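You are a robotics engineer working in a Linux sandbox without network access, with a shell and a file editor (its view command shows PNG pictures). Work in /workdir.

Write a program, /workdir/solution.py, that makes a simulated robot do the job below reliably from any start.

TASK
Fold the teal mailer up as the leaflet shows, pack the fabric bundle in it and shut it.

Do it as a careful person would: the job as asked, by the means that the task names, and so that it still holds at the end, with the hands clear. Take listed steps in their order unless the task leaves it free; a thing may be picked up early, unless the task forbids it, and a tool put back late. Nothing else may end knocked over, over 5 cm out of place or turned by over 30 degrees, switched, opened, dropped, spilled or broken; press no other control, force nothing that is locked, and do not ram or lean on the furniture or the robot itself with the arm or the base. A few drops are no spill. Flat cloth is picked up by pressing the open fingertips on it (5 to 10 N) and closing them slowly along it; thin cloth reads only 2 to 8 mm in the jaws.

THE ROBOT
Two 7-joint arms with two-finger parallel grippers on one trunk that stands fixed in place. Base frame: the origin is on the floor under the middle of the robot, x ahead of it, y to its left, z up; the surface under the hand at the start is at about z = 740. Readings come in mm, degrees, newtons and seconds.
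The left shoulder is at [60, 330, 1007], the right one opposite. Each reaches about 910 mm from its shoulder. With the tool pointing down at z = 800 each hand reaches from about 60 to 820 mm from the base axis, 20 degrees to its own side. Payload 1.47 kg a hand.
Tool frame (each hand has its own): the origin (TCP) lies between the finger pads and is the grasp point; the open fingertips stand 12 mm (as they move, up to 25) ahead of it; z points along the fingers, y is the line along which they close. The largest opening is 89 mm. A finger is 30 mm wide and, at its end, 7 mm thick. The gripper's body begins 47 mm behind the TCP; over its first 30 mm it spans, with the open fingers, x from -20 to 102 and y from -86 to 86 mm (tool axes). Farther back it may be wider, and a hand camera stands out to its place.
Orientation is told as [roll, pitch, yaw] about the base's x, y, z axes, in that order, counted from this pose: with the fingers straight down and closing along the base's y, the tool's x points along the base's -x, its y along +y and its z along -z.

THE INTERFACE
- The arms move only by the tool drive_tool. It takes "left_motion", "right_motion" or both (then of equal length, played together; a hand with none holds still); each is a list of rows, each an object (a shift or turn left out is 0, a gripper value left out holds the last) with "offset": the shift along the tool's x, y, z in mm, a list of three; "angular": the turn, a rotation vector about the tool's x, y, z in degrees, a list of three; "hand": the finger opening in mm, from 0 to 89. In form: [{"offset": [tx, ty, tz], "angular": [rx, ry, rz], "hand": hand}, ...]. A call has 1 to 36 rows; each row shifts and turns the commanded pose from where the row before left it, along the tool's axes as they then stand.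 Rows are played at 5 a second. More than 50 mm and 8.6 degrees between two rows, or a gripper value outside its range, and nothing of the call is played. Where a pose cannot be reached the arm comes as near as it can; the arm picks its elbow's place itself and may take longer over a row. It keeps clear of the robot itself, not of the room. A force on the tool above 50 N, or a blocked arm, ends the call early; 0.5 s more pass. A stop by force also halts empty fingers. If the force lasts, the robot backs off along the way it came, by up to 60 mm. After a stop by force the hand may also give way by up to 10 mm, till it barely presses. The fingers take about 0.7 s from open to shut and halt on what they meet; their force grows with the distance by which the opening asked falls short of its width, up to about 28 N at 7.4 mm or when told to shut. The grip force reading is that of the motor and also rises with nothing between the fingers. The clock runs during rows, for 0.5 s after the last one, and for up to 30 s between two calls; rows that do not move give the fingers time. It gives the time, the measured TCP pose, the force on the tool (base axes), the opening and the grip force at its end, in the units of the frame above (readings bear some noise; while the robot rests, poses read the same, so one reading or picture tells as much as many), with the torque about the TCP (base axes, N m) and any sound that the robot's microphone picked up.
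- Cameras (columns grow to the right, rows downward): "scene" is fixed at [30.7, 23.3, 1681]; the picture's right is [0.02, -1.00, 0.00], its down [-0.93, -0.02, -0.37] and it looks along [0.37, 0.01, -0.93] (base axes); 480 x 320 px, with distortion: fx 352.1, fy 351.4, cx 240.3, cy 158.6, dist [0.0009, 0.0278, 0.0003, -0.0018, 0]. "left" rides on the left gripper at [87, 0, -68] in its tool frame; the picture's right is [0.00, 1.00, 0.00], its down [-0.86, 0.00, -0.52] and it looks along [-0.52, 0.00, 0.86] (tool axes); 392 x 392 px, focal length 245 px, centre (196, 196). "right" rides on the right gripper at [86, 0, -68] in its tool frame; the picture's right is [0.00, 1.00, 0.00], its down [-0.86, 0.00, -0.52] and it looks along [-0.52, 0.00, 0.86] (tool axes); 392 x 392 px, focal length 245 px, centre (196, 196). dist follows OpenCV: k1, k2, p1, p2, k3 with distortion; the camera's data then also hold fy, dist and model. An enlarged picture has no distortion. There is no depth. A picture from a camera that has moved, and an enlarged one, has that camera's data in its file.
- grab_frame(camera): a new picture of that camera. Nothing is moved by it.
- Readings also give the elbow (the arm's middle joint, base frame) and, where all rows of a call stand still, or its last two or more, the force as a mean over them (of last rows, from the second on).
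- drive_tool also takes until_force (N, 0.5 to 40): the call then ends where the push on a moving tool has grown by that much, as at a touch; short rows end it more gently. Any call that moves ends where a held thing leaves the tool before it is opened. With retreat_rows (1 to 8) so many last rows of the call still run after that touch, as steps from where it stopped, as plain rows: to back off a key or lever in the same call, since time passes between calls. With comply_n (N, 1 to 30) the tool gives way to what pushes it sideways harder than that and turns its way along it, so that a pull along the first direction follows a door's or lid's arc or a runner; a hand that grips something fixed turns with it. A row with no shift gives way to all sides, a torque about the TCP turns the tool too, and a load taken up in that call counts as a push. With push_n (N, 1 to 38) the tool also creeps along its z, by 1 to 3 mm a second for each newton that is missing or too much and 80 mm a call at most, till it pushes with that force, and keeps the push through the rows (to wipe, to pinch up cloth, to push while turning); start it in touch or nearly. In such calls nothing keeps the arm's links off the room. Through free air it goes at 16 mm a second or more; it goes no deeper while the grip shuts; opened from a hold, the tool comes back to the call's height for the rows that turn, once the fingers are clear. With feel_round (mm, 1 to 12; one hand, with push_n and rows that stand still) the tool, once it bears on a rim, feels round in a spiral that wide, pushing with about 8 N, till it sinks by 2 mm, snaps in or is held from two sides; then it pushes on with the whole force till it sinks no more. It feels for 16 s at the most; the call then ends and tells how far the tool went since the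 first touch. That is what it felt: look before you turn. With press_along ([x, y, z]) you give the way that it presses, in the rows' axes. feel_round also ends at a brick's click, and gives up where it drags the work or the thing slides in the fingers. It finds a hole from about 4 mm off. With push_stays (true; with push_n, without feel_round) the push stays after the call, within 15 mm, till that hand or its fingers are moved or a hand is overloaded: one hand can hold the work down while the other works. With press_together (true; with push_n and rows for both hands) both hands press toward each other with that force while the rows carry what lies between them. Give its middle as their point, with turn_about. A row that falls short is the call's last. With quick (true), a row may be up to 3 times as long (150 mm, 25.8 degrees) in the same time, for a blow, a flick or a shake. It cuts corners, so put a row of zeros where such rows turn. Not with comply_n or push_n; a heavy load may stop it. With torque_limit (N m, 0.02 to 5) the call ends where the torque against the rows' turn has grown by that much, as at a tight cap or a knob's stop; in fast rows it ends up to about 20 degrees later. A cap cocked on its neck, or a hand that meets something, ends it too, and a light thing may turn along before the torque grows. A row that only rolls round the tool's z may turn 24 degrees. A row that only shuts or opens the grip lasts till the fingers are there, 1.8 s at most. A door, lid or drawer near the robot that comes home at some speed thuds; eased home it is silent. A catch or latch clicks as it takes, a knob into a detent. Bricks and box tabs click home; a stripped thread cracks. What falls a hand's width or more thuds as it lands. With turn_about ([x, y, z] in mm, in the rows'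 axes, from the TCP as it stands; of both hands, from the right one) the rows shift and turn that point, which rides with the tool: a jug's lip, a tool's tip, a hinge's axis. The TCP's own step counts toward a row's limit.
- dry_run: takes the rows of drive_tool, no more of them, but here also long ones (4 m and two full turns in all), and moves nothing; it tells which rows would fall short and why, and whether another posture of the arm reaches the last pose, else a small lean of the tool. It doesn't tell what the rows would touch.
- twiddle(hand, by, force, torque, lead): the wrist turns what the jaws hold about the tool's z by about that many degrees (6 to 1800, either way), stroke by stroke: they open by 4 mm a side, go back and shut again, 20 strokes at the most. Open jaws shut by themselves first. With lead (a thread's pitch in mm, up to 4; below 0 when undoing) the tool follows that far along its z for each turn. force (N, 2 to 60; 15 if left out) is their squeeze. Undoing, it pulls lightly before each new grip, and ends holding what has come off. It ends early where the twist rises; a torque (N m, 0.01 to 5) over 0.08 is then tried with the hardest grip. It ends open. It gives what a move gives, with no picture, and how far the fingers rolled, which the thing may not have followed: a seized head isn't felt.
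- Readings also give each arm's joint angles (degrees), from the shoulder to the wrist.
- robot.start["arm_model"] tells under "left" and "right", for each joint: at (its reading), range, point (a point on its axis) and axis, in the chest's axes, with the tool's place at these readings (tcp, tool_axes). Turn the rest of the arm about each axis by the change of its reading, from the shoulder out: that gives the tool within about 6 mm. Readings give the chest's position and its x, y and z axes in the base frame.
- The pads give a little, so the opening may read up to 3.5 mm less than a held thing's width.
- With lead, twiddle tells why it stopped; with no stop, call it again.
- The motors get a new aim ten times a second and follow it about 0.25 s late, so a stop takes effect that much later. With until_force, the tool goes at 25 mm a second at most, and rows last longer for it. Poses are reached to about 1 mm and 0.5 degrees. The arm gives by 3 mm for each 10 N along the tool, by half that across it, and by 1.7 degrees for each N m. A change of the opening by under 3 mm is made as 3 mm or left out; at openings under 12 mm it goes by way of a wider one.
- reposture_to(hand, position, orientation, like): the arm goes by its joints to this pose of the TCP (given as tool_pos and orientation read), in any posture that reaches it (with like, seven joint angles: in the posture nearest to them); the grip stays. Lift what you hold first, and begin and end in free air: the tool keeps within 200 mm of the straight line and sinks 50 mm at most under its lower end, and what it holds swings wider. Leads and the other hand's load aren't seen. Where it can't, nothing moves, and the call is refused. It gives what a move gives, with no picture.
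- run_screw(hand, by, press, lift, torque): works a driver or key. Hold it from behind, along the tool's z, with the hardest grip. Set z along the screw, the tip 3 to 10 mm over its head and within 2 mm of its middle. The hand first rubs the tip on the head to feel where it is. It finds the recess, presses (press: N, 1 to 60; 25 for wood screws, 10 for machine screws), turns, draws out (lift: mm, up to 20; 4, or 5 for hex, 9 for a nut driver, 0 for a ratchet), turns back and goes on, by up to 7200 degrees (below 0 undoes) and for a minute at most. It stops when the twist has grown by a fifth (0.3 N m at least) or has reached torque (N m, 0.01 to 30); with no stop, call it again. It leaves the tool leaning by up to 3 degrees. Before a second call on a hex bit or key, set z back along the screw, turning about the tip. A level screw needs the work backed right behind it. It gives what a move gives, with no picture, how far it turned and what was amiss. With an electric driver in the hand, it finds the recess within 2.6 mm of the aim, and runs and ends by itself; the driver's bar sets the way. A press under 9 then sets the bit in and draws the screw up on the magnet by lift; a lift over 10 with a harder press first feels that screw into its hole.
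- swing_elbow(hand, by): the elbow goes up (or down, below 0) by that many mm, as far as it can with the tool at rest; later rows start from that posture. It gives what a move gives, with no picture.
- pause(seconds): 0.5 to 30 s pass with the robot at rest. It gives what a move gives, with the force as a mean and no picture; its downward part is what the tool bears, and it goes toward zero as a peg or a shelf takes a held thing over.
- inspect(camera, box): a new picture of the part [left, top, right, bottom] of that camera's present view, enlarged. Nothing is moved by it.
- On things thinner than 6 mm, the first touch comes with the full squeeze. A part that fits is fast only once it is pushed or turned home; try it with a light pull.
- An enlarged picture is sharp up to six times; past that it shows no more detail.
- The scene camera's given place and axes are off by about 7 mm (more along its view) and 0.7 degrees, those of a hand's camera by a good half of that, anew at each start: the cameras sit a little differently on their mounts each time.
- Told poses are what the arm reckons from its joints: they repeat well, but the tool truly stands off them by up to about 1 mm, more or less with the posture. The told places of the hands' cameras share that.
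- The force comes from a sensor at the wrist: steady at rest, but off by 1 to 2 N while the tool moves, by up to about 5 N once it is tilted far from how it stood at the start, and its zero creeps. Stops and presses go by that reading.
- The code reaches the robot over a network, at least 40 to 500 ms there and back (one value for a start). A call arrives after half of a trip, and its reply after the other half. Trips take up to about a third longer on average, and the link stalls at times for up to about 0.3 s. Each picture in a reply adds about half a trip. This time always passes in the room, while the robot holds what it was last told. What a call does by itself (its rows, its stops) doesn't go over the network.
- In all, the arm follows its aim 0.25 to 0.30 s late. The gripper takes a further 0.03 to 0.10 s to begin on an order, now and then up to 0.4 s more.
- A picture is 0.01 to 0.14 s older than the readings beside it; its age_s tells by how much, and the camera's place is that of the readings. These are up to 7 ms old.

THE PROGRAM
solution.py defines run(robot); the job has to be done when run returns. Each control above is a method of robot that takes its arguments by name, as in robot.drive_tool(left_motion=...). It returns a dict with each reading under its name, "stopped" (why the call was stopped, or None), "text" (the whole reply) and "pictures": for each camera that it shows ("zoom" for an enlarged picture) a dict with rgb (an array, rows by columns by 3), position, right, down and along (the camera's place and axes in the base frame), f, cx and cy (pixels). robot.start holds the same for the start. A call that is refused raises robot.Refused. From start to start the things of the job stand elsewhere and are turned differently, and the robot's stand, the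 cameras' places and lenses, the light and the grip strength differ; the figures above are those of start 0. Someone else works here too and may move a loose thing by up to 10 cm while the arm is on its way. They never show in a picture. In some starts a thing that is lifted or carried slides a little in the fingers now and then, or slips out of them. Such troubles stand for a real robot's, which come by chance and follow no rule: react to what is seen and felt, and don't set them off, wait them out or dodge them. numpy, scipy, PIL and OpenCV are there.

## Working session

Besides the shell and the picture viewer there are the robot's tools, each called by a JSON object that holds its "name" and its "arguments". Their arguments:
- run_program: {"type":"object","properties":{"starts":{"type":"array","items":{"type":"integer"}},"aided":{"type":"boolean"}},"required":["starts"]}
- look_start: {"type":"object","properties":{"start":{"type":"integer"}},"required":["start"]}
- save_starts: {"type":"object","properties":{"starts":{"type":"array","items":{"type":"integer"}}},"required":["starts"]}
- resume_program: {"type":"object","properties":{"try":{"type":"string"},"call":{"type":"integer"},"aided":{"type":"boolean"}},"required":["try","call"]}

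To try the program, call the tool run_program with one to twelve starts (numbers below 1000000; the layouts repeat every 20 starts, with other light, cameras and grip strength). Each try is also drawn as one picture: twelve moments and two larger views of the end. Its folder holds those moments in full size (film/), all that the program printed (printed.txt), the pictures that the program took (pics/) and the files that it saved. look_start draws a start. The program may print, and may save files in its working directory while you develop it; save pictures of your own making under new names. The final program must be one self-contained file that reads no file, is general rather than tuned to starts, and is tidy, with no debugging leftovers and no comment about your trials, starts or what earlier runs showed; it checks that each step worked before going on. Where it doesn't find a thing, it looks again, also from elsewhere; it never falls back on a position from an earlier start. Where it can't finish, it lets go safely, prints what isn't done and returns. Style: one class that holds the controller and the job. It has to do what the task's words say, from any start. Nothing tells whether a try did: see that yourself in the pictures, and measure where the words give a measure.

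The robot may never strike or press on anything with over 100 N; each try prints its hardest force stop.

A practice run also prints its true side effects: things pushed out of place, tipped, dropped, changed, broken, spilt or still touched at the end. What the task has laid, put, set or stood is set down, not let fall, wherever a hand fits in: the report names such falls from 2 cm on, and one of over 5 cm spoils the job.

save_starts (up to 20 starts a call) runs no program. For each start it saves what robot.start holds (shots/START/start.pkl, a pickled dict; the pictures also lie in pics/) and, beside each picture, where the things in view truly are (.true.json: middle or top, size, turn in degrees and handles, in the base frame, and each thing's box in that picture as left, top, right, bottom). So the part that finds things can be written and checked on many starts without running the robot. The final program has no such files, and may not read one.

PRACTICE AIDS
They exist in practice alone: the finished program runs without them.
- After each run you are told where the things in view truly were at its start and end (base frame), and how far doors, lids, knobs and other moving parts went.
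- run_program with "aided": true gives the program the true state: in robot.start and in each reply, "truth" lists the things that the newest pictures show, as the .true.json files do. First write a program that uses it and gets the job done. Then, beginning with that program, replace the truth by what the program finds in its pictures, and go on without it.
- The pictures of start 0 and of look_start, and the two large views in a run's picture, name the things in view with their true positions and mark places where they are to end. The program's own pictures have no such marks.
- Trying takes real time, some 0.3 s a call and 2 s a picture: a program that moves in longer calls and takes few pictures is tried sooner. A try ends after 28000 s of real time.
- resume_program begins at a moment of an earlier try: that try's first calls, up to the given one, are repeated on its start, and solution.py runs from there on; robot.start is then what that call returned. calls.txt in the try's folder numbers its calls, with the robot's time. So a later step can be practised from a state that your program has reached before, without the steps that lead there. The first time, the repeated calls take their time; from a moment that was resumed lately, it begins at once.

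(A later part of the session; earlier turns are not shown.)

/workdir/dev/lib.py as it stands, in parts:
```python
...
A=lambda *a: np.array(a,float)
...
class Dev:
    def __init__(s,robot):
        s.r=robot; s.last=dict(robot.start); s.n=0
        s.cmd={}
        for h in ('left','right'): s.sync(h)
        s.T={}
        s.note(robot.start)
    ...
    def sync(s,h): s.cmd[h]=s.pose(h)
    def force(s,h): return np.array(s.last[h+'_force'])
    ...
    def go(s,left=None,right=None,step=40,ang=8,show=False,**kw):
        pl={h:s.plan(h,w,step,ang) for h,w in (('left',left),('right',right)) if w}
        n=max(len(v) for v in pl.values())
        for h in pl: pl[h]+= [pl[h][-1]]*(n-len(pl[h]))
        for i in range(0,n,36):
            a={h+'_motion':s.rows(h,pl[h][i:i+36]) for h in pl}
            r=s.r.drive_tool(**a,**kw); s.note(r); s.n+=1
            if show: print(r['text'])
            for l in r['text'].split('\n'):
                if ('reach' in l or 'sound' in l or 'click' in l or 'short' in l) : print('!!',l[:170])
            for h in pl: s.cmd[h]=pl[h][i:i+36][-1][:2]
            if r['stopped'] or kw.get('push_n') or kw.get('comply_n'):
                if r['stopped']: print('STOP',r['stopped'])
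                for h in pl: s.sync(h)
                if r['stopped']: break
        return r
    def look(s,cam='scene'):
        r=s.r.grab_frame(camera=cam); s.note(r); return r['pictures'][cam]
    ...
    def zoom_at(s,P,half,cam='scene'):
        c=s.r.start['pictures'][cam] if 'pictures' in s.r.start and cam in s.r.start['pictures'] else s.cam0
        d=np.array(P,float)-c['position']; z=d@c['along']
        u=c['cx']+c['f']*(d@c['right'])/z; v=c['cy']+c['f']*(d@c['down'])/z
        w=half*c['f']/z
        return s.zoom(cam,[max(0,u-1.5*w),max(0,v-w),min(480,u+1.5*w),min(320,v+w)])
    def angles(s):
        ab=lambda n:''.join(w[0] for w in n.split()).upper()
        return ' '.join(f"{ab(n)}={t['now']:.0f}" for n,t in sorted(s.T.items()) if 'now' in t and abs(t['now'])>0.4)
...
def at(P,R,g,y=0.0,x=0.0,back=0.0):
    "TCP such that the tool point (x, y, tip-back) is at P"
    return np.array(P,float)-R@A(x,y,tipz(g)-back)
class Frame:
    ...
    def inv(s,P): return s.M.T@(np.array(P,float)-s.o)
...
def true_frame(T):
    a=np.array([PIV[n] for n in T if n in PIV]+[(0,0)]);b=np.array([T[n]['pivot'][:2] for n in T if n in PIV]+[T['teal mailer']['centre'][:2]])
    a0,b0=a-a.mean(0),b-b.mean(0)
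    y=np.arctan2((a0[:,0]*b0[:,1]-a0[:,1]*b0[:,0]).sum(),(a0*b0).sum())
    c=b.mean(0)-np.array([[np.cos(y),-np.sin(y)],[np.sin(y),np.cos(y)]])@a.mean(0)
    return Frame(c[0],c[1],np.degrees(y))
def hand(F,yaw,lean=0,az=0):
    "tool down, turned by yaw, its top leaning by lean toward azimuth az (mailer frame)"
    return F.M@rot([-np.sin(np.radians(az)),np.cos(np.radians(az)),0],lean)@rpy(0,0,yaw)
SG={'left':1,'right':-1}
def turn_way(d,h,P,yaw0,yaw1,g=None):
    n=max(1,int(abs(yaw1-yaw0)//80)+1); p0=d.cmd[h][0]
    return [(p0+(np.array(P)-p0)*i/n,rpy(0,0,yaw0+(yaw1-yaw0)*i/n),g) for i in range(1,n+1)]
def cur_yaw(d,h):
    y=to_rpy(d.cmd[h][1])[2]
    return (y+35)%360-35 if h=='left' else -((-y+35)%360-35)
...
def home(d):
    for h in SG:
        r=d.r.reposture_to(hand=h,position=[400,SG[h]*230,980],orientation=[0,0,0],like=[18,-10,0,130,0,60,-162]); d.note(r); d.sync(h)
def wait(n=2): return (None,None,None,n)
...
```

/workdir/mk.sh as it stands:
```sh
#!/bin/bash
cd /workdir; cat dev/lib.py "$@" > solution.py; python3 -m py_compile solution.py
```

```bash
cd /workdir; cat >> dev/lib.py <<'E'
def bear(d,**want):
    "lower the hands till each presses with its force"
    for i in range(6):
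        w={h:[(d.cmd[h][0]-A(0,0,np.clip((n-d.force(h)[2])/3.5,1,4)),None,None,1),wait(2)] for h,n in want.items() if d.force(h)[2]<n*.85}
        if not w: break
        d.go(**w)
def cage(d,F,G):
    k=1 if F.yaw>G.yaw else -1; g=60; Z={h:-1. for h in SG}
    def pose(F,h,out,z):
        s=SG[h]; R=hand(F,180,5.5,90*s); return at(F.p(s*k*(70+out),s*(153+out),z),R,g,y=-s*g/2),R
    d.go(**{h:turn_way(d,h,pose(F,h,12,100)[0],cur_yaw(d,h),F.yaw+180*SG[h],g)+[pose(F,h,12,12),pose(F,h,12,-1)+(None,3),wait()] for h in SG})
    bear(d,left=5,right=5)
    for h in SG: Z[h]=d.cmd[h][0][2]-pose(F,h,12,0)[0][2]
    n=int(max(np.linalg.norm(F.o-G.o)/10,abs(F.yaw-G.yaw)/3))+2
    Fs=[Frame(*(F.o+(G.o-F.o)*i/n)[:2],F.yaw+(G.yaw-F.yaw)*i/n) for i in range(1,n+1)]
    d.go(**{h:[pose(F,h,0,Z[h])+(None,4)]+[pose(f,h,0,Z[h]) for f in Fs]+[wait()] for h in SG}); print('cage',Z,*[(A(*d.last[h+'_tool_pos'])-d.cmd[h][0],d.force(h)) for h in SG])
    d.go(**{h:[pose(G,h,8,1)+(None,2),pose(G,h,8,150)] for h in SG})
    d.look(); T=true_frame(d.T); print('caged',T.o-G.o,round(T.yaw-G.yaw,2)); return T
E
cat > dev/e10.py <<'E'
def run(robot):
    d=Dev(robot); F=true_frame(d.T); home(d); pad=F.o[1]>100
    F=cage(d,F,Frame(335,20,0))
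    front(d,F,pad)
def front(d,F,pad):
    gh=60; Rh=hand(F,180,28,0)
    if pad: g=70; Rp=hand(F,-90,3.8,180); o=dict(y=-g/2); v=-28
    else: g=40; Rp=hand(F,0); o=dict(x=-15); v=0
    L=47; pre=7
    P=lambda r,z: at(F.p(-54-r,v,z),Rp,g,**o)
    H=lambda z: at(F.p(25,v,z),Rh,gh,x=15)
    d.go(left=[(F.p(30,20,120),Rh,gh)],right=turn_way(d,'right',F.p(-120,-120,120),cur_yaw(d,'right'),-90 if pad else 0,g))
    d.go(left=[(H(20),Rh,gh,4),(H(3),None,None,3),(H(-3),None,None,3),wait()],right=[(P(L+8,20),Rp,g,4),(P(L+8,5),None,None,3),(P(L+8,-.5),None,None,3),wait()])
    bear(d,left=22,right=3.5)
    def st(tag,pic=True):
        if pic: d.zoom_at(F.p(-30,0,20),130)
        print(tag,*[f"{F.inv(d.last[h+'_tool_pos'])} F{d.force(h)} g{d.last[h+'_opening']}" for h in SG],*((d.T['teal mailer']['centre'][:2],d.angles()) if pic else ()))
    st('hold',0)
    z0=d.cmd['right'][0][2]-P(0,0)[2]; print(z0)
    d.go(right=[(P(L,z0),None,None,3),(P(L-pre,z0),None,None,4),wait()],left=[wait(3),(d.cmd['left'][0]+F.M@A(-7,0,0),None,None,4),wait()]); st('edge')
    def arc(a):
        c,s=np.cos(np.radians(a)),np.sin(np.radians(a))
        p=pre*min(1,(80-a)/45)
        return P((L-p)*c,(L-p)*s-.3-(0 if a<65 else (a-60)*.5))
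    d.go(right=[(arc(a),None) for a in range(5,11,5)]+[wait()]); st('10')
    d.go(right=[(arc(a),None) for a in range(15,21,5)]+[wait()]); st('20')
    d.go(right=[(arc(a),None) for a in range(25,31,5)]+[wait()]); st('30')
    d.go(right=[(arc(a),None) for a in range(35,46,5)]+[wait()]); st('45')
E
./mk.sh dev/e10.py
```

```text
(no output)
```

{"name": "run_program", "arguments": {"starts": [15,11], "aided": true}}

```text
start 15: the program ran to its end; ended at 51 s after 24 calls; force stops 1, the hardest at 50 N; side effects: club box is still touched; picture: runs/020_start15/film.png
truly, at the start (base frame, mm): teal mailer middle [398.0, 80.0, 741.0], turned -92.0 degrees; fabric bundle middle [529.0, -235.0, 755.0], turned 160.0 degrees; teal mailer inside top [402.0, 80.0, 743.0], turned -92.0 degrees; teal mailer left outer wall middle [402.0, 207.0, 741.0], turned to 0.0 degrees (shut 90.0, open 0.0); teal mailer left back ear middle [478.0, 201.0, 741.0], turned to 0.0 degrees (shut 90.0, open 0.0); teal mailer left wall top middle [403.0, 234.0, 741.0], turned to 0.0 degrees (shut 90.0, open 0.0); teal mailer left inner wall middle [403.0, 260.0, 741.0], turned to 0.0 degrees (shut 90.0, open 0.0); teal mailer left front ear middle [325.0, 206.0, 741.0], turned to -0.0 degrees (shut 90.0, open 0.0); teal mailer back wall middle [475.0, 78.0, 741.0], turned to -0.0 degrees (shut 90.0, open 0.0); teal mailer right inner wall middle [392.0, -100.0, 741.0], turned to 0.0 degrees (shut 90.0, open 0.0); teal mailer left lid wing middle [556.0, 184.0, 741.0], turned to 0.0 degrees (shut 90.0, open 0.0); teal mailer right wall top middle [393.0, -74.0, 741.0], turned to 0.0 degrees (shut 90.0, open 0.0); teal mailer front wall middle [320.0,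 83.0, 741.0], turned to 0.0 degrees (shut 90.0, open 0.0); teal mailer right back ear middle [470.0, -45.0, 741.0], turned to 0.0 degrees (shut 90.0, open 0.0); teal mailer right outer wall middle [394.0, -47.0, 741.0], turned to 0.0 degrees (shut 90.0, open 0.0); teal mailer lid middle [551.0, 75.0, 741.0], turned to -0.0 degrees (shut 90.0, open 0.0)
truly, at the end (base frame, mm): teal mailer middle [348.0, 21.0, 741.0], turned -91.0 degrees; fabric bundle middle [529.0, -235.0, 755.0], turned 160.0 degrees; teal mailer inside top [352.0, 21.0, 743.0], turned -91.0 degrees; teal mailer front wall middle [271.0, 23.0, 744.0], turned to 6.1 degrees (shut 90.0, open 0.0); teal mailer back wall middle [425.0, 19.0, 742.0], turned to 0.1 degrees (shut 90.0, open 0.0); teal mailer left outer wall middle [351.0, 148.0, 742.0], turned to 0.3 degrees (shut 90.0, open 0.0); teal mailer right outer wall middle [345.0, -106.0, 742.0], turned to 0.4 degrees (shut 90.0, open 0.0); teal mailer left front ear middle [275.0, 146.0, 744.0], turned to 0.1 degrees (shut 90.0, open 0.0); teal mailer lid middle [501.0, 17.0, 742.0], turned to -0.1 degrees (shut 90.0, open 0.0); teal mailer right front ear middle [269.0, -101.0, 744.0], turned to 0.0 degrees (shut 90.0, open 0.0); teal mailer left back ear middle [427.0, 142.0, 742.0], turned to 0.0 degrees (shut 90.0, open 0.0); teal mailer right back ear middle [421.0, -104.0, 742.0], turned to 0.2 degrees (shut 90.0, open 0.0); teal mailer left wall top middle [351.0, 175.0, 742.0], turned to -0.0 degrees (shut 90.0, open 0.0); teal mailer right wall top middle [344.0, -133.0, 742.0], turned to 0.1 degrees (shut 90.0, open 0.0); teal mailer left lid wing middle [505.0, 126.0, 742.0], turned to 0.0 degrees (shut 90.0, open 0.0); teal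 mailer right lid wing middle [500.0, -92.0, 742.0], turned to 0.0 degrees (shut 90.0, open 0.0)
truly, parts that move: teal mailer left outer wall turns from 90 (shut) to 0 (open) degrees: 0 at the start, 0 to 0.3 on the way, 0.3 at the end; teal mailer left back ear turns from 90 (shut) to 0 (open) degrees: 0 at the start, 0 to 0 on the way, 0 at the end; teal mailer left wall top turns from 90 (shut) to 0 (open) degrees: 0 at the start, 0 to 0 on the way, -0 at the end; teal mailer left inner wall turns from 90 (shut) to 0 (open) degrees: 0 at the start, 0 to 0 on the way, -0 at the end; teal mailer left front ear turns from 90 (shut) to 0 (open) degrees: -0 at the start, -0 to 0.1 on the way, 0.1 at the end; teal mailer back wall turns from 90 (shut) to 0 (open) degrees: -0 at the start, -0 to 2.1 on the way, 0.1 at the end; teal mailer right inner wall turns from 90 (shut) to 0 (open) degrees: 0 at the start, 0 to 0.1 on the way, 0.1 at the end; teal mailer left lid wing turns from 90 (shut) to 0 (open) degrees: 0 at the start, 0 to 0 on the way, 0 at the end
cage {'left': np.float64(-1.0), 'right': np.float64(-3.2000000000000455)} (array([0.4, 1.1, 1. ]), array([3.4, 3.1, 7.3])) (array([ 0.1, -0.6,  1.7]), array([1.9, 0. , 3. ]))
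caged [9.  2.4 0. ] -1.8
hold [22.1 -0.9 27.8] F[-5.2  3.9 20.7] g61.6 [-123.5    1.3   23.8] F[-0.2 -1.5  5.1] g40.0
-4.5285714285714675
edge [21.9 -0.6 28. ] F[ 5.4  1.9 16. ] g60.8 [-115.7    1.8   23.7] F[-14.8  -0.3  11.9] g40.4 [344.0, 22.0] 
10 [21.7 -1.  27.9] F[ 4.9  1.  15.8] g60.8 [-113.1    0.3   29.8] F[-8.4  1.7 -1.9] g40.0 [346.0, 21.0] FW=7
20 [22.2 -1.1 28.1] F[ 5.8  0.7 15.8] g61.2 [-111.8   -0.9   35. ] F[-10.7   1.   -2.8] g40.0 [347.0, 21.0] BW=1 FW=11
30 [23.  -1.3 28.6] F[ 6.4  0.7 16.9] g61.2 [-110.1   -0.9   41.3] F[-11.3   1.3  -2.6] g40.0 [348.0, 20.0] BW=2 FW=14
STOP stopped in row 5 (left hand): the force on the tool passed its limit at 50 N (the readings are from after the stop); the commanded pose is now the measured one
45 [23.  -0.8 28.7] F[-0.9  0.3  2.8] g58.9 [-103.6   -0.1   51. ] F[ 0.  -0.7 -0.2] g40.0 [348.0, 21.0] FW=6

start 11: the program ran to its end; ended at 48 s after 22 calls; force stops 0; side effects: club box is still touched; picture: runs/020_start11/film.png
truly, at the start (base frame, mm): teal mailer middle [336.0, 136.0, 741.0], turned -104.0 degrees; fabric bundle middle [509.0, -288.0, 755.0], turned -32.0 degrees; teal mailer inside top [340.0, 136.0, 743.0], turned -104.0 degrees; leaflet middle [713.0, 170.0, 873.0], turned -81.0 degrees; teal mailer right lid wing middle [460.0, -7.0, 741.0], turned to 0.0 degrees (shut 90.0, open 0.0); teal mailer left lid wing middle [513.0, 204.0, 741.0], turned to 0.0 degrees (shut 90.0, open 0.0); teal mailer right back ear middle [380.0, -2.0, 741.0], turned to 0.0 degrees (shut 90.0, open 0.0); teal mailer left back ear middle [440.0, 237.0, 741.0], turned to 0.0 degrees (shut 90.0, open 0.0); teal mailer left inner wall middle [380.0, 311.0, 741.0], turned to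 0.0 degrees (shut 90.0, open 0.0); teal mailer left wall top middle [374.0, 286.0, 741.0], turned to 0.0 degrees (shut 90.0, open 0.0); teal mailer right inner wall middle [292.0, -38.0, 741.0], turned to 0.0 degrees (shut 90.0, open 0.0); teal mailer right wall top middle [299.0, -13.0, 741.0], turned to 0.0 degrees (shut 90.0, open 0.0); teal mailer left outer wall middle [367.0, 260.0, 741.0], turned to 0.0 degrees (shut 90.0, open 0.0); teal mailer right outer wall middle [305.0, 13.0, 741.0], turned to 0.0 degrees (shut 90.0, open 0.0); teal mailer lid middle [485.0, 99.0, 741.0], turned to -0.0 degrees (shut 90.0, open 0.0); teal mailer tuck flap middle [555.0, 81.0, 741.0], turned to -0.0 degrees (shut 90.0, open 0.0)
truly, at the end (base frame, mm): teal mailer middle [340.0, 24.0, 741.0], turned -89.0 degrees; fabric bundle middle [509.0, -288.0, 755.0], turned -32.0 degrees; teal mailer inside top [344.0, 24.0, 743.0], turned -89.0 degrees; teal mailer front wall middle [263.0, 23.0, 744.0], turned to 7.2 degrees (shut 90.0, open 0.0); teal mailer back wall middle [417.0, 26.0, 742.0], turned to 0.3 degrees (shut 90.0, open 0.0); teal mailer right outer wall middle [342.0, -103.0, 742.0], turned to 0.2 degrees (shut 90.0, open 0.0); teal mailer right front ear middle [266.0, -101.0, 744.0], turned to -0.0 degrees (shut 90.0, open 0.0); teal mailer right back ear middle [418.0, -98.0, 742.0], turned to 0.0 degrees (shut 90.0, open 0.0); teal mailer right wall top middle [343.0, -130.0, 742.0], turned to -0.0 degrees (shut 90.0, open 0.0); teal mailer lid middle [493.0, 27.0, 742.0], turned to 0.1 degrees (shut 90.0, open 0.0); teal mailer right inner wall middle [343.0, -156.0, 742.0], turned to 0.1 degrees (shut 90.0, open 0.0); teal mailer left front ear middle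 [261.0, 146.0, 744.0], turned to 0.0 degrees (shut 90.0, open 0.0); teal mailer right lid wing middle [497.0, -82.0, 742.0], turned to 0.0 degrees (shut 90.0, open 0.0); teal mailer left outer wall middle [337.0, 151.0, 742.0], turned to 0.1 degrees (shut 90.0, open 0.0); teal mailer left back ear middle [413.0, 149.0, 742.0], turned to 0.0 degrees (shut 90.0, open 0.0); teal mailer left wall top middle [337.0, 178.0, 742.0], turned to 0.1 degrees (shut 90.0, open 0.0)
truly, parts that move: teal mailer right lid wing turns from 90 (shut) to 0 (open) degrees: 0 at the start, 0 to 0 on the way, 0 at the end; teal mailer left lid wing turns from 90 (shut) to 0 (open) degrees: 0 at the start, 0 to 0 on the way, 0 at the end; teal mailer right back ear turns from 90 (shut) to 0 (open) degrees: 0 at the start, 0 to 0 on the way, 0 at the end; teal mailer left back ear turns from 90 (shut) to 0 (open) degrees: 0 at the start, 0 to 0 on the way, 0 at the end; teal mailer left inner wall turns from 90 (shut) to 0 (open) degrees: 0 at the start, 0 to 0 on the way, 0 at the end; teal mailer left wall top turns from 90 (shut) to 0 (open) degrees: 0 at the start, 0 to 0.1 on the way, 0.1 at the end; teal mailer right inner wall turns from 90 (shut) to 0 (open) degrees: 0 at the start, 0 to 0.1 on the way, 0.1 at the end; teal mailer right wall top turns from 90 (shut) to 0 (open) degrees: 0 at the start, 0 to 0 on the way, -0 at the end
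cage {'left': np.float64(-3.0), 'right': np.float64(-3.3142857142856883)} (array([-0.4,  1. ,  3.1]), array([0.5, 4.9, 8.6])) (array([ 0.1, -0.2,  1. ]), array([0.5, 0.7, 2.1]))
caged [2.3 5.7 0. ] 0.61
hold [ 21.3 -30.2  27.1] F[-5.4  3.4 20. ] g62.5 [-75.2 -27.2  19.8] F[-1.2 -1.7  5.3] g70.7
-2.5
edge [ 21.1 -29.8  27.2] F[ 3.3  1.6 16.7] g62.5 [-65.3 -27.   19.2] F[-10.5  -0.7   7. ] g72.9 [338.0, 25.0] 
10 [ 21.7 -29.9  27.2] F[ 4.6  1.1 16. ] g62.5 [-65.  -27.6  25.4] F[-9.7  1.1 -1.8] g71.8 [338.0, 25.0] FW=7
20 [ 22.1 -30.1  27.6] F[ 4.8  1.  16.5] g62.5 [-63.6 -28.   31.6] F[-10.3   1.1  -2.8] g71.8 [339.0, 25.0] BW=1 FW=12
30 [ 22.7 -30.4  27.9] F[ 5.6  1.  17.3] g62.9 [-61.5 -28.7  37.8] F[-12.    0.5  -2.4] g72.2 [339.0, 24.0] BW=2 FW=15
45 [ 22.7 -30.5  27.4] F[ 6.3  0.  16.3] g61.4 [-50.1 -28.3  48.5] F[-2.5  0.2 -4.1] g69.2 [340.0, 24.0] FW=7
```

```bash
cd /workdir
cat >> dev/lib.py <<'E'
def rep(d,F,tag,pic=None,half=170):
    if pic is not None: d.zoom_at(F.p(*pic),half)
    m=d.T.get('teal mailer')
    print(tag,*[f"{h[0]}{F.inv(d.last[h+'_tool_pos'])}F{d.force(h)}" for h in SG],*((F.inv(m['centre'])[:2] if m else '',m and m['yaw'],d.angles()) if pic is not None else ()))
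class Flap:
    "finger side against a flap: hinge point (u,v), outward azimuth az, length L"
    def __init__(s,d,F,h,H,az,L,yaw,g):
        s.__dict__.update(locals()); s.n=A(np.cos(np.radians(az)),np.sin(np.radians(az)),0)
        s.x=15 if abs((yaw-az+180)%360-180)<90 else -15
    def pose(s,r,z,lean=0):
        R=hand(s.F,s.yaw,lean,s.az); return at(s.F.p(*(A(*s.H,0)+s.n*r)[:2],z),R,s.g,x=s.x),R,s.g
    def arc(s,a,r,drop=0,lean=0):
        c,n=np.cos(np.radians(a)),np.sin(np.radians(a))
        return s.pose(r*c+1.5*n,1.5+r*n-1.5*c-drop,lean)
    def go(s,way,**kw): return s.d.go(**{s.h:way},**kw)
    def seat(s):
        s.go([s.pose(s.L+8,20),s.pose(s.L+8,5)+(3,),s.pose(s.L+8,-.5)+(3,),wait()]); bear(s.d,**{s.h:3})
        s.z0=s.d.cmd[s.h][0][2]-s.pose(0,0)[0][2]
E
cat > dev/e11.py <<'E'
def run(robot):
    d=Dev(robot); F=true_frame(d.T); home(d)
    F=cage(d,F,Frame(335,20,0))
    front(d,F); F=base(d,F); back(d,F)
def base(d,F):
    d.look(); T=d.T
    a,b=A(*T['left outer wall']['pivot']),A(*T['right outer wall']['pivot']); e=a-b
    c=A(*T['teal mailer']['centre']); y=np.degrees(np.arctan2(-e[0],e[1]))
    return Frame(*((a+b)/2+c)[:2]/2,y)
def front(d,F):
    gh=60; Rh=hand(F,180,30,0); H=lambda z: at(F.p(18,0,z),Rh,gh,x=15)
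    f=Flap(d,F,'right',(-54,0),180,47,0,40); see=(-30,0,20)
    d.go(left=[(F.p(30,20,120),Rh,gh)],right=turn_way(d,'right',F.p(-120,-120,120),cur_yaw(d,'right'),0,40))
    d.go(left=[(H(20),Rh,gh,4),(H(3),None,None,3),(H(-3),None,None,3),wait()]); bear(d,left=22); f.seat()
    d.go(right=[f.pose(47,f.z0)+(3,),f.pose(39,f.z0)+(4,),wait()],left=[wait(3),(d.cmd['left'][0]+F.M@A(-7,0,0),None,None,4),wait()]); rep(d,F,'edge')
    f.go([f.arc(a,38) for a in range(4,37,4)]+[wait()]); rep(d,F,'p1',see)
    f.go([f.arc(a,38+(36-a)*.4) for a in range(32,7,-4)]+[f.pose(55,6),f.pose(55,f.z0+1)+(2,),wait()]); rep(d,F,'rest',see)
    f.go([f.pose(47,f.z0+1)+(2,),f.pose(39,0)+(3,)]+[f.arc(a,39,5) for a in range(12,61,4)]+[wait()]); rep(d,F,'p2',see)
    f.go([f.arc(a,38,5*max(0,90-a)/30,min(20,(a-60)/3)) for a in range(66,139,6)]+[wait()]); rep(d,F,'138',see)
    d.go(left=[(H(3),None,None,3),(H(60)+F.M@A(50,0,0),None)]); rep(d,F,'rel',see)
    f.go([f.arc(a,38,0,20) for a in range(144,163,6)]+[wait()]); rep(d,F,'162',see)
    f.go([f.arc(a,38,0,20) for a in range(150,69,-10)]+[f.pose(25,80)]); rep(d,F,'free',see)
def back(d,F):
    gh=80; Rh=hand(F,270,25,90); H=lambda z: at(F.p(0,182,z),Rh,gh,x=15)
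    f=Flap(d,F,'right',(54,30),0,194,0,40); see=(40,0,70)
    d.go(left=turn_way(d,'left',F.p(0,200,120),180,270,gh)+[(H(20),Rh,gh,4),(H(3),None,None,3),(H(-3),None,None,3),wait()]); bear(d,left=20)
    f.go([(F.p(-60,0,110),None),f.pose(202,90)]); f.seat()
    f.go([f.pose(194,f.z0)+(3,),f.pose(188,f.z0)+(3,),wait()]); rep(d,F,'edge')
    f.go([f.arc(a,187) for a in range(2,21,2)]+[wait()]); rep(d,F,'20',see,230)
    f.go([f.arc(a,187) for a in range(24,61,4)]+[wait()]); rep(d,F,'60',see,230)
    f.go([f.arc(a,187+(60-a)*.5) for a in range(55,24,-5)]+[f.pose(200,70),f.pose(200,55),wait()]); rep(d,F,'rest',see,230)
    f.go([f.arc(a,190,18) for a in range(25,91,5)]+[wait()]); rep(d,F,'90',see,230)
    f.go([f.arc(a,172) for a in range(95,166,5)]+[wait()]); rep(d,F,'165',see,230)
    f.go([f.arc(a,172) for a in range(155,69,-10)]+[f.pose(80,220)]); rep(d,F,'free',see,230)
    d.go(left=[(H(3),None,None,3),(H(100),None)]); d.look()
E
./mk.sh dev/e11.py
```

```text
(no output)
```

{"name": "run_program", "arguments": {"starts": [11], "aided": true}}

```text
start 11: the program ran to its end; ended at 113 s after 50 calls; force stops 0; side effects: none; picture: runs/021_start11/film.png
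truly, at the start (base frame, mm): teal mailer middle [336.0, 136.0, 741.0], turned -104.0 degrees; fabric bundle middle [509.0, -288.0, 755.0], turned -32.0 degrees; teal mailer inside top [340.0, 136.0, 743.0], turned -104.0 degrees; leaflet middle [713.0, 170.0, 873.0], turned -81.0 degrees; teal mailer right lid wing middle [460.0, -7.0, 741.0], turned to 0.0 degrees (shut 90.0, open 0.0); teal mailer left lid wing middle [513.0, 204.0, 741.0], turned to 0.0 degrees (shut 90.0, open 0.0); teal mailer right back ear middle [380.0, -2.0, 741.0], turned to 0.0 degrees (shut 90.0, open 0.0); teal mailer left back ear middle [440.0, 237.0, 741.0], turned to 0.0 degrees (shut 90.0, open 0.0); teal mailer left inner wall middle [380.0, 311.0, 741.0], turned to 0.0 degrees (shut 90.0, open 0.0); teal mailer left wall top middle [374.0, 286.0, 741.0], turned to 0.0 degrees (shut 90.0, open 0.0); teal mailer right inner wall middle [292.0, -38.0, 741.0], turned to 0.0 degrees (shut 90.0, open 0.0); teal mailer right wall top middle [299.0, -13.0, 741.0], turned to 0.0 degrees (shut 90.0, open 0.0); teal mailer left outer wall middle [367.0, 260.0, 741.0], turned to 0.0 degrees (shut 90.0, open 0.0); teal mailer right outer wall middle [305.0, 13.0, 741.0], turned to 0.0 degrees (shut 90.0, open 0.0); teal mailer lid middle [485.0, 99.0, 741.0], turned to -0.0 degrees (shut 90.0, open 0.0); teal mailer tuck flap middle [555.0, 81.0, 741.0], turned to -0.0 degrees (shut 90.0, open 0.0)
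truly, at the end (base frame, mm): teal mailer middle [382.0, 25.0, 742.0], turned -89.0 degrees; fabric bundle middle [509.0, -288.0, 755.0], turned -32.0 degrees; teal mailer inside top [386.0, 25.0, 743.0], turned -89.0 degrees; teal mailer left inner wall middle [381.0, 205.0, 742.0], turned to 0.1 degrees (shut 90.0, open 0.0); teal mailer left wall top middle [381.0, 179.0, 742.0], turned to -0.1 degrees (shut 90.0, open 0.0); teal mailer left outer wall middle [381.0, 152.0, 742.0], turned to -0.0 degrees (shut 90.0, open 0.0); teal mailer left front ear middle [320.0, 147.0, 762.0], turned to 0.3 degrees (shut 90.0, open 0.0); teal mailer left back ear middle [457.0, 149.0, 742.0], turned to 0.1 degrees (shut 90.0, open 0.0); teal mailer left lid wing middle [536.0, 135.0, 742.0], turned to 0.0 degrees (shut 90.0, open 0.0); teal mailer front wall middle [320.0, 24.0, 763.0], turned to 69.6 degrees (shut 90.0, open 0.0); teal mailer back wall middle [460.0, 26.0, 742.0], turned to 0.0 degrees (shut 90.0, open 0.0); teal mailer lid middle [536.0, 26.0, 742.0], turned to -0.0 degrees (shut 90.0, open 0.0); teal mailer tuck flap middle [608.0, 27.0, 742.0], turned to 0.0 degrees (shut 90.0, open 0.0); teal mailer right lid wing middle [539.0, -82.0, 742.0], turned to 0.1 degrees (shut 90.0, open 0.0); leaflet middle [743.0, 179.0, 873.0], turned -76.0 degrees; teal mailer right back ear middle [460.0, -98.0, 742.0], turned to 0.2 degrees (shut 90.0, open 0.0)
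truly, parts that move: teal mailer right lid wing turns from 90 (shut) to 0 (open) degrees: 0 at the start, 0 to 0.1 on the way, 0.1 at the end; teal mailer left lid wing turns from 90 (shut) to 0 (open) degrees: 0 at the start, 0 to 0 on the way, 0 at the end; teal mailer right back ear turns from 90 (shut) to 0 (open) degrees: 0 at the start, 0 to 0.2 on the way, 0.2 at the end; teal mailer left back ear turns from 90 (shut) to 0 (open) degrees: 0 at the start, 0 to 0.1 on the way, 0.1 at the end; teal mailer left inner wall turns from 90 (shut) to 0 (open) degrees: 0 at the start, 0 to 0.1 on the way, 0.1 at the end; teal mailer left wall top turns from 90 (shut) to 0 (open) degrees: 0 at the start, -0.1 to 0.1 on the way, -0.1 at the end; teal mailer right inner wall turns from 90 (shut) to 0 (open) degrees: 0 at the start, 0 to 0.1 on the way, 0 at the end; teal mailer right wall top turns from 90 (shut) to 0 (open) degrees: 0 at the start, 0 to 0 on the way, 0 at the end
cage {'left': np.float64(-3.0), 'right': np.float64(-3.0)} (array([-0.9,  1.3,  2.7]), array([0.9, 5.5, 8.5])) (array([0. , 0. , 0.3]), array([-1.5,  0.5,  2.4]))
caged [2.7 6.6 0. ] 0.84
edge l[14.3 -1.  27.4]F[ 4.1  1.6 15.7] r[-116.1    0.6   23.5]F[-15.6  -0.8  11. ]
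p1 l[16.5 -1.6 27.5]F[ 6.8  1.1 13.4] r[-107.8   -1.6   42.8]F[-12.   -0.5  -2.1] [ 5.3 -1.6] -89.0 BW=1 FW=22 LOW=0
rest l[14.4 -1.7 27. ]F[ 4.3  0.9 13.3] r[-123.6    0.7   23.3]F[-0.8 -0.3  2.6] [ 3.3 -1.6] -89.0 FW=5
p2 l[15.8 -1.6 27. ]F[ 6.3  0.3 11.7] r[-95.9   0.   54.3]F[-13.5  -2.5   6.2] [ 5.2 -2.6] -89.0 FW=48
138 l[15.6 -1.6 27. ]F[ 6.   0.4 12.2] r[-49.5   1.5  48.7]F[-2.8  1.   4.8] [ 5.2 -2.6] -89.0 FW=128
STOP stopped in row 5 (left hand): the held thing left the tool; the commanded pose is now the measured one
rel l[53.8  0.2 72.9]F[-0.9 -0.3  0. ] r[-49.2   0.8  47.9]F[-1.   0.  -0.3] [39.2 -3.1] -89.0 FW=73
162 l[53.7  0.2 72.9]F[-0.8 -0.3  0.1] r[-40.4   0.8  35.3]F[-0.4  0.3  0.4] [44.3 -2.2] -89.0 FW=70
free l[53.6  0.1 72.9]F[-0.8 -0.4  0.1] r[-94.4   1.3 106.8]F[-0.1  0.  -0.3] [44.3 -2.2] -89.0 FW=70
edge l[  1.1 174.6  21.6]F[-2.8 -1.4 17.9] r[257.2  30.9  27.5]F[-0.3 -0.3  0.1]
20 l[  1.2 174.6  21.6]F[-2.8 -1.4 17.9] r[244.9  30.6  92.1]F[-0.2  0.   0.1] [0. 0.] -89.0 FW=70
60 l[  1.2 174.6  21.6]F[-2.5 -1.5 17.8] r[163.2  30.6 190.3]F[ 0.  -0.2  0. ] [0. 0.] -89.0 FW=70
rest l[  1.1 174.6  21.6]F[-2.9 -1.4 17.7] r[268.6  30.9  83.5]F[-0.1 -0.3  0.3] [0. 0.] -89.0 FW=70
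90 l[  1.2 174.6  21.6]F[-2.8 -1.5 18. ] r[ 69.4  30.2 201. ]F[-0.2  0.   0. ] [0. 0.] -89.0 FW=70
165 l[  1.2 174.6  21.6]F[-2.7 -1.2 18. ] r[-97.1  30.8  74.1]F[-0.2  0.5  0.3] [ 1. -0.] -89.0 FW=70
free l[  1.2 174.7  21.6]F[-3.1 -1.3 18.2] r[147.9  30.1 247.5]F[-0.1  0.4 -0.7] [ 1. -0.] -89.0 FW=70
STOP stopped in row 5 (left hand): the held thing left the tool; the commanded pose is now the measured one
```

```bash
cd /workdir; python3 - <<'E'
s=open('dev/lib.py').read()
s=s.replace("""            if r['stopped'] or kw.get('push_n')""","""            s.log.append(f"{s.n} t{r['t']} "+' '.join(f"{h[0]}{'*' if h in pl else ' '} {A(*r[h+'_tool_pos'])-s.cmd[h][0]} F{s.force(h)} g{r[h+'_opening']}" for h in s.cmd)+' '+r['text'].replace('\\n',' | ')[:0]); open('log.txt','w').write('\\n'.join(s.log))
            if r['stopped'] or kw.get('push_n')""")
s=s.replace("s.cmd={}\n","s.cmd={}; s.log=[]\n")
s+='''
def base(d,F=None):
    d.look(); T=d.T
    a,b=A(*T['left outer wall']['pivot']),A(*T['right outer wall']['pivot']); e=a-b
    c=A(*T['teal mailer']['centre']); y=np.degrees(np.arctan2(-e[0],e[1]))
    return Frame(*((a+b)/2+c)[:2]/2,y)
'''
open('dev/lib.py','w').write(s)
E
cat > dev/e11.py <<'E'
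def run(robot):
    d=Dev(robot); F=true_frame(d.T); home(d)
    F=cage(d,F,Frame(345,20,0))
    front(d,F); F=base(d,F); back(d,F)
def front(d,F):
    gh=60; Rh=hand(F,180,30,0); H=lambda z: at(F.p(28,0,z),Rh,gh,x=15)
    f=Flap(d,F,'right',(-54,0),180,47,0,40); see=(-30,0,20)
    d.go(left=[(F.p(30,20,120),Rh,gh)],right=turn_way(d,'right',F.p(-120,-120,120),cur_yaw(d,'right'),0,40)+[wait()]); d.sync('right')
    d.go(left=[(H(20),Rh,gh,4),(H(3),None,None,3),(H(-3),None,None,3),wait()]); bear(d,left=22); f.seat()
    d.go(right=[f.pose(47,f.z0)+(3,),f.pose(40,f.z0)+(4,),wait()],left=[wait(3),(d.cmd['left'][0]+F.M@A(-9,0,0),None,None,4),wait()]); rep(d,F,'edge')
    f.go([f.arc(a,38) for a in range(4,41,4)]+[wait()]); rep(d,F,'p1',see)
    f.go([f.arc(a,38+(40-a)*.4) for a in range(36,7,-4)]+[f.pose(55,6),f.pose(55,f.z0+1)+(2,),wait()]); rep(d,F,'rest',see)
    f.go([f.pose(47,f.z0+1)+(2,),f.pose(39,0)+(3,)]+[f.arc(a,39,5) for a in range(12,61,4)]+[wait()]); rep(d,F,'p2',see)
    f.go([f.arc(a,40,5*max(0,90-a)/30,min(20,(a-60)/3)) for a in range(66,169,6)]+[wait()]); rep(d,F,'168',see)
    f.go([f.arc(a,40,0,20) for a in range(160,69,-10)]+[f.pose(25,80)]); rep(d,F,'free',see)
    d.go(left=[(H(3),None,gh+10,3),(H(120)+F.M@A(0,100,0),None)])
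def back(d,F):
    gh=78; Rh=hand(F,270,25,90); H=lambda z: at(F.p(0,182,z),Rh,gh,x=15)
    f=Flap(d,F,'right',(54,30),0,194,0,40); see=(40,0,70)
    d.go(left=turn_way(d,'left',F.p(0,200,120),180,270,gh)+[(H(20),Rh,gh,4),(H(3),None,None,3),(H(-3),None,None,3),wait()]); bear(d,left=20)
    f.go([(F.p(-60,0,110),None),f.pose(202,90),wait()]); d.sync('right'); f.seat()
    f.go([f.pose(194,f.z0)+(3,),f.pose(188,f.z0)+(3,),wait()]); rep(d,F,'edge')
    f.go([f.arc(a,187) for a in range(2,21,2)]+[wait()]); rep(d,F,'20',see,230)
    f.go([f.arc(a,187) for a in range(24,61,4)]+[wait()]); rep(d,F,'60',see,230)
    f.go([f.arc(a,187+(60-a)*.5) for a in range(55,24,-5)]+[f.pose(200,70),f.pose(200,55),wait()]); rep(d,F,'rest',see,230)
    f.go([f.arc(a,190,18) for a in range(25,91,5)]+[wait()]); rep(d,F,'90',see,230)
    f.go([f.arc(a,172) for a in range(95,166,5)]+[wait()]); rep(d,F,'165',see,230)
    f.go([f.arc(a,172) for a in range(155,69,-10)]+[f.pose(80,220)]); rep(d,F,'free',see,230)
    d.go(left=[(H(3),None,89,3),(H(100),None)]); d.look()
E
./mk.sh dev/e11.py
```

```text
(no output)
```

{"name": "run_program", "arguments": {"starts": [15], "aided": true}}

```text
start 15: the program ran to its end; ended at 117 s after 49 calls; force stops 1, the hardest at 50 N; side effects: none; picture: runs/022_start15/film.png
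truly, at the start (base frame, mm): teal mailer middle [398.0, 80.0, 741.0], turned -92.0 degrees; fabric bundle middle [529.0, -235.0, 755.0], turned 160.0 degrees; teal mailer inside top [402.0, 80.0, 743.0], turned -92.0 degrees; teal mailer left outer wall middle [402.0, 207.0, 741.0], turned to 0.0 degrees (shut 90.0, open 0.0); teal mailer left back ear middle [478.0, 201.0, 741.0], turned to 0.0 degrees (shut 90.0, open 0.0); teal mailer left wall top middle [403.0, 234.0, 741.0], turned to 0.0 degrees (shut 90.0, open 0.0); teal mailer left inner wall middle [403.0, 260.0, 741.0], turned to 0.0 degrees (shut 90.0, open 0.0); teal mailer left front ear middle [325.0, 206.0, 741.0], turned to -0.0 degrees (shut 90.0, open 0.0); teal mailer back wall middle [475.0, 78.0, 741.0], turned to -0.0 degrees (shut 90.0, open 0.0); teal mailer right inner wall middle [392.0, -100.0, 741.0], turned to 0.0 degrees (shut 90.0, open 0.0); teal mailer left lid wing middle [556.0, 184.0, 741.0], turned to 0.0 degrees (shut 90.0, open 0.0); teal mailer right wall top middle [393.0, -74.0, 741.0], turned to 0.0 degrees (shut 90.0, open 0.0); teal mailer front wall middle [320.0, 83.0, 741.0], turned to 0.0 degrees (shut 90.0, open 0.0); teal mailer right back ear middle [470.0, -45.0, 741.0], turned to 0.0 degrees (shut 90.0, open 0.0); teal mailer right outer wall middle [394.0, -47.0, 741.0], turned to 0.0 degrees (shut 90.0, open 0.0); teal mailer lid middle [551.0, 75.0, 741.0], turned to -0.0 degrees (shut 90.0, open 0.0)
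truly, at the end (base frame, mm): teal mailer middle [359.0, 22.0, 742.0], turned -92.0 degrees; fabric bundle middle [529.0, -235.0, 755.0], turned 160.0 degrees; teal mailer inside top [363.0, 22.0, 743.0], turned -92.0 degrees; teal mailer left inner wall middle [366.0, 202.0, 742.0], turned to 0.1 degrees (shut 90.0, open 0.0); teal mailer left wall top middle [365.0, 176.0, 742.0], turned to -0.1 degrees (shut 90.0, open 0.0); teal mailer left outer wall middle [364.0, 149.0, 742.0], turned to -0.0 degrees (shut 90.0, open 0.0); teal mailer left back ear middle [440.0, 142.0, 742.0], turned to 0.4 degrees (shut 90.0, open 0.0); teal mailer left front ear middle [288.0, 148.0, 742.0], turned to 0.6 degrees (shut 90.0, open 0.0); teal mailer left lid wing middle [518.0, 124.0, 742.0], turned to 1.3 degrees (shut 90.0, open 0.0); teal mailer back wall middle [436.0, 19.0, 742.0], turned to -0.1 degrees (shut 90.0, open 0.0); teal mailer front wall middle [281.0, 25.0, 742.0], turned to 1.0 degrees (shut 90.0, open 0.0); teal mailer lid middle [512.0, 15.0, 742.0], turned to 0.1 degrees (shut 90.0, open 0.0); teal mailer tuck flap middle [584.0, 12.0, 742.0], turned to 1.1 degrees (shut 90.0, open 0.0); teal mailer right lid wing middle [509.0, -93.0, 742.0], turned to 0.1 degrees (shut 90.0, open 0.0); teal mailer right back ear middle [429.0, -104.0, 742.0], turned to 0.3 degrees (shut 90.0, open 0.0); leaflet middle [779.0, 83.0, 873.0], turned -101.0 degrees
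truly, parts that move: teal mailer left outer wall turns from 90 (shut) to 0 (open) degrees: 0 at the start, -0.6 to 0.3 on the way, -0 at the end; teal mailer left back ear turns from 90 (shut) to 0 (open) degrees: 0 at the start, 0 to 0.5 on the way, 0.4 at the end; teal mailer left wall top turns from 90 (shut) to 0 (open) degrees: 0 at the start, -0.2 to 0 on the way, -0.1 at the end; teal mailer left inner wall turns from 90 (shut) to 0 (open) degrees: 0 at the start, 0 to 0.6 on the way, 0.1 at the end; teal mailer left front ear turns from 90 (shut) to 0 (open) degrees: -0 at the start, -0 to 0.6 on the way, 0.6 at the end; teal mailer back wall turns from 90 (shut) to 0 (open) degrees: -0 at the start, -0.1 to 10.9 on the way, -0.1 at the end; teal mailer right inner wall turns from 90 (shut) to 0 (open) degrees: 0 at the start, 0 to 0.1 on the way, 0.1 at the end; teal mailer left lid wing turns from 90 (shut) to 0 (open) degrees: 0 at the start, 0 to 1.4 on the way, 1.3 at the end
cage {'left': np.float64(-2.342857142857156), 'right': np.float64(-3.342857142857156)} (array([0.2, 1.2, 2.3]), array([2.8, 2.6, 7.3])) (array([-0.3, -0.2,  1.6]), array([0.9, 0.3, 2.7]))
caged [8.1 2.9 0. ] -1.61
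edge l[24.5 -1.  28.3]F[ 7.2  0.4 14.6] r[-115.6    0.4   24. ]F[-11.7  -0.3   6.4]
p1 l[25.9 -1.2 29.3]F[ 9.5  0.1 14.9] r[-108.7   -1.6   44.4]F[-14.9   0.1  -1.7] [ 5.  -0.8] -91.0 BW=3 FW=14
STOP stopped in row 4 (left hand): the force on the tool passed its limit at 50 N (the readings are from after the stop); the commanded pose is now the measured one
rest l[23.5 -1.1 29.3]F[-0.4  0.1  3.1] r[-107.4   -0.2   44.1]F[-0.2  0.3 -0.3] [ 3.  -0.8] -91.0 
p2 l[24.3 -0.6 29.1]F[ 1.2 -0.1  2.6] r[-89.5  -0.4  53.8]F[ 0.   0.  -0.3] [ 8.  -1.7] -92.0 FW=1
168 l[24.2 -0.6 29.1]F[ 0.8 -0.2  2.9] r[-38.1  -0.5  30.3]F[-1.3 -1.   3.2] [ 8.  -1.7] -92.0 FW=1
free l[24.2 -0.6 29.1]F[ 0.5 -0.2  2.9] r[-94.6  -0.3 104.2]F[0.1 0.5 0.3] [ 8.  -1.7] -92.0 FW=1
edge l[  8.  174.3  23. ]F[-4.9  0.4 19.2] r[260.4  28.4  23.6]F[ 5.7 -0.4  1.5]
20 l[  7.9 174.3  23. ]F[-5.2  0.6 18.9] r[247.9  27.4  88.2]F[ 4.  -1.3  0.5] [-2.2 -0.1] -93.0 BW=11 FW=1 L=11 TF=2
60 l[  7.9 174.3  23. ]F[-4.8  0.6 19. ] r[164.1  31.2 186.9]F[-0.3  0.1  0. ] [-2.2 -0.1] -93.0 FW=1 LBE=0 LFE=1 LIW=1 LLW=1 LOW=-1 TF=1
rest l[  8.  174.4  23. ]F[-5.   0.6 19.2] r[268.9  30.   79.5]F[-0.3  0.3 -0.1] [-2.2 -0.1] -93.0 FW=1 LFE=1 LIW=1 LLW=1 LOW=-1 TF=1
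90 l[  8.  174.4  23. ]F[-4.8  0.7 18.9] r[ 70.   31.2 198.7]F[-0.4  0.2  0. ] [-2.2 -0.1] -93.0 FW=1 LFE=1 LIW=1 LLW=1 LOW=-1 TF=1
165 l[  8.1 174.4  23. ]F[-4.7  0.5 18.6] r[-97.   31.7  72.3]F[-0.1  0.  -0.3] [-2.2 -0.1] -93.0 FW=1 LFE=1 LIW=0 LLW=1 LOW=-1
free l[  8.1 174.4  23. ]F[-4.8  0.5 18.9] r[148.8  30.4 244.1]F[-0.5 -0.3 -0.2] [-2.2 -0.1] -93.0 FW=1 LFE=1 LIW=0 LLW=1 LOW=-1 TF=1
```

```bash
cd /workdir; d=$(ls -d runs/* | tail -1); head -12 $d/log.txt; tail -2 $d/calls.txt
```

```text
1 t11.1 l* [0.5 0.8 1.7] F[0.5 0.  0.3] g60.0 r* [-0.4  0.3  1.5] F[ 0.  -0.4  0.3] g60.0 
2 t12.6 l* [0.5 0.9 2.6] F[-1.1  0.7  5.2] g60.4 r* [-0.2  0.4  2.7] F[ 0.1 -0.1  2.4] g60.0 
3 t14.2 l  [0.5 0.9 2.6] F[-1.1  0.8  5.2] g60.4 r* [-0.2  0.2  3.4] F[-0.4 -0.7  4.5] g60.4 
4 t18.1 l* [0.2 1.2 2.3] F[2.8 2.6 7.3] g60.8 r* [-0.3 -0.2  1.6] F[0.9 0.3 2.7] g60.4 
5 t20.4 l* [-0.8  0.5  0.6] F[ 0.3  0.2 -0.1] g60.0 r* [-0.4  0.2  1.5] F[ 0.3  0.3 -0.3] g60.0 
6 t27.3 l* [-0.5  0.1  0.8] F[ 0.2 -0.3  0. ] g60.0 r* [-0.4  1.3  1.9] F[ 0.1 -0.4  0.3] g40.0 
7 t30.7 l* [-0.9 -0.4  5.7] F[-2.8  1.7 12.6] g61.2 r  [-0.1  0.   0.1] F[ 0.1 -0.3  0.3] g40.0 
8 t32.8 l* [-0.7 -0.9  8.2] F[-5.5  3.8 19.6] g61.2 r  [-0.3  0.1  0.2] F[ 0.1 -0.4  0.3] g40.0 
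9 t36.1 l  [-0.5 -1.3  8.3] F[-5.3  3.4 19.5] g61.2 r* [-0.4  0.1  0.3] F[-0.3  0.2  1.4] g40.0 
10 t37.7 l  [-0.5 -1.3  8.3] F[-5.1  3.3 19.3] g61.2 r* [-0.4  0.1  1.2] F[ 0.1 -0.4  2.7] g40.0 
11 t40.5 l* [ 8.  -1.2  8.4] F[ 7.2  0.4 14.6] g60.8 r* [-6.6  0.6  1.5] F[-11.7  -0.3   6.4] g40.0 
12 t43.9 l  [ 9.4 -1.4  9.4] F[ 9.5  0.1 14.9] g61.2 r* [-9.6 -1.3 -4.4] F[-14.9   0.1  -1.7] g40.0 
48 116.5 s drive_tool
49 116.9 s grab_frame
```

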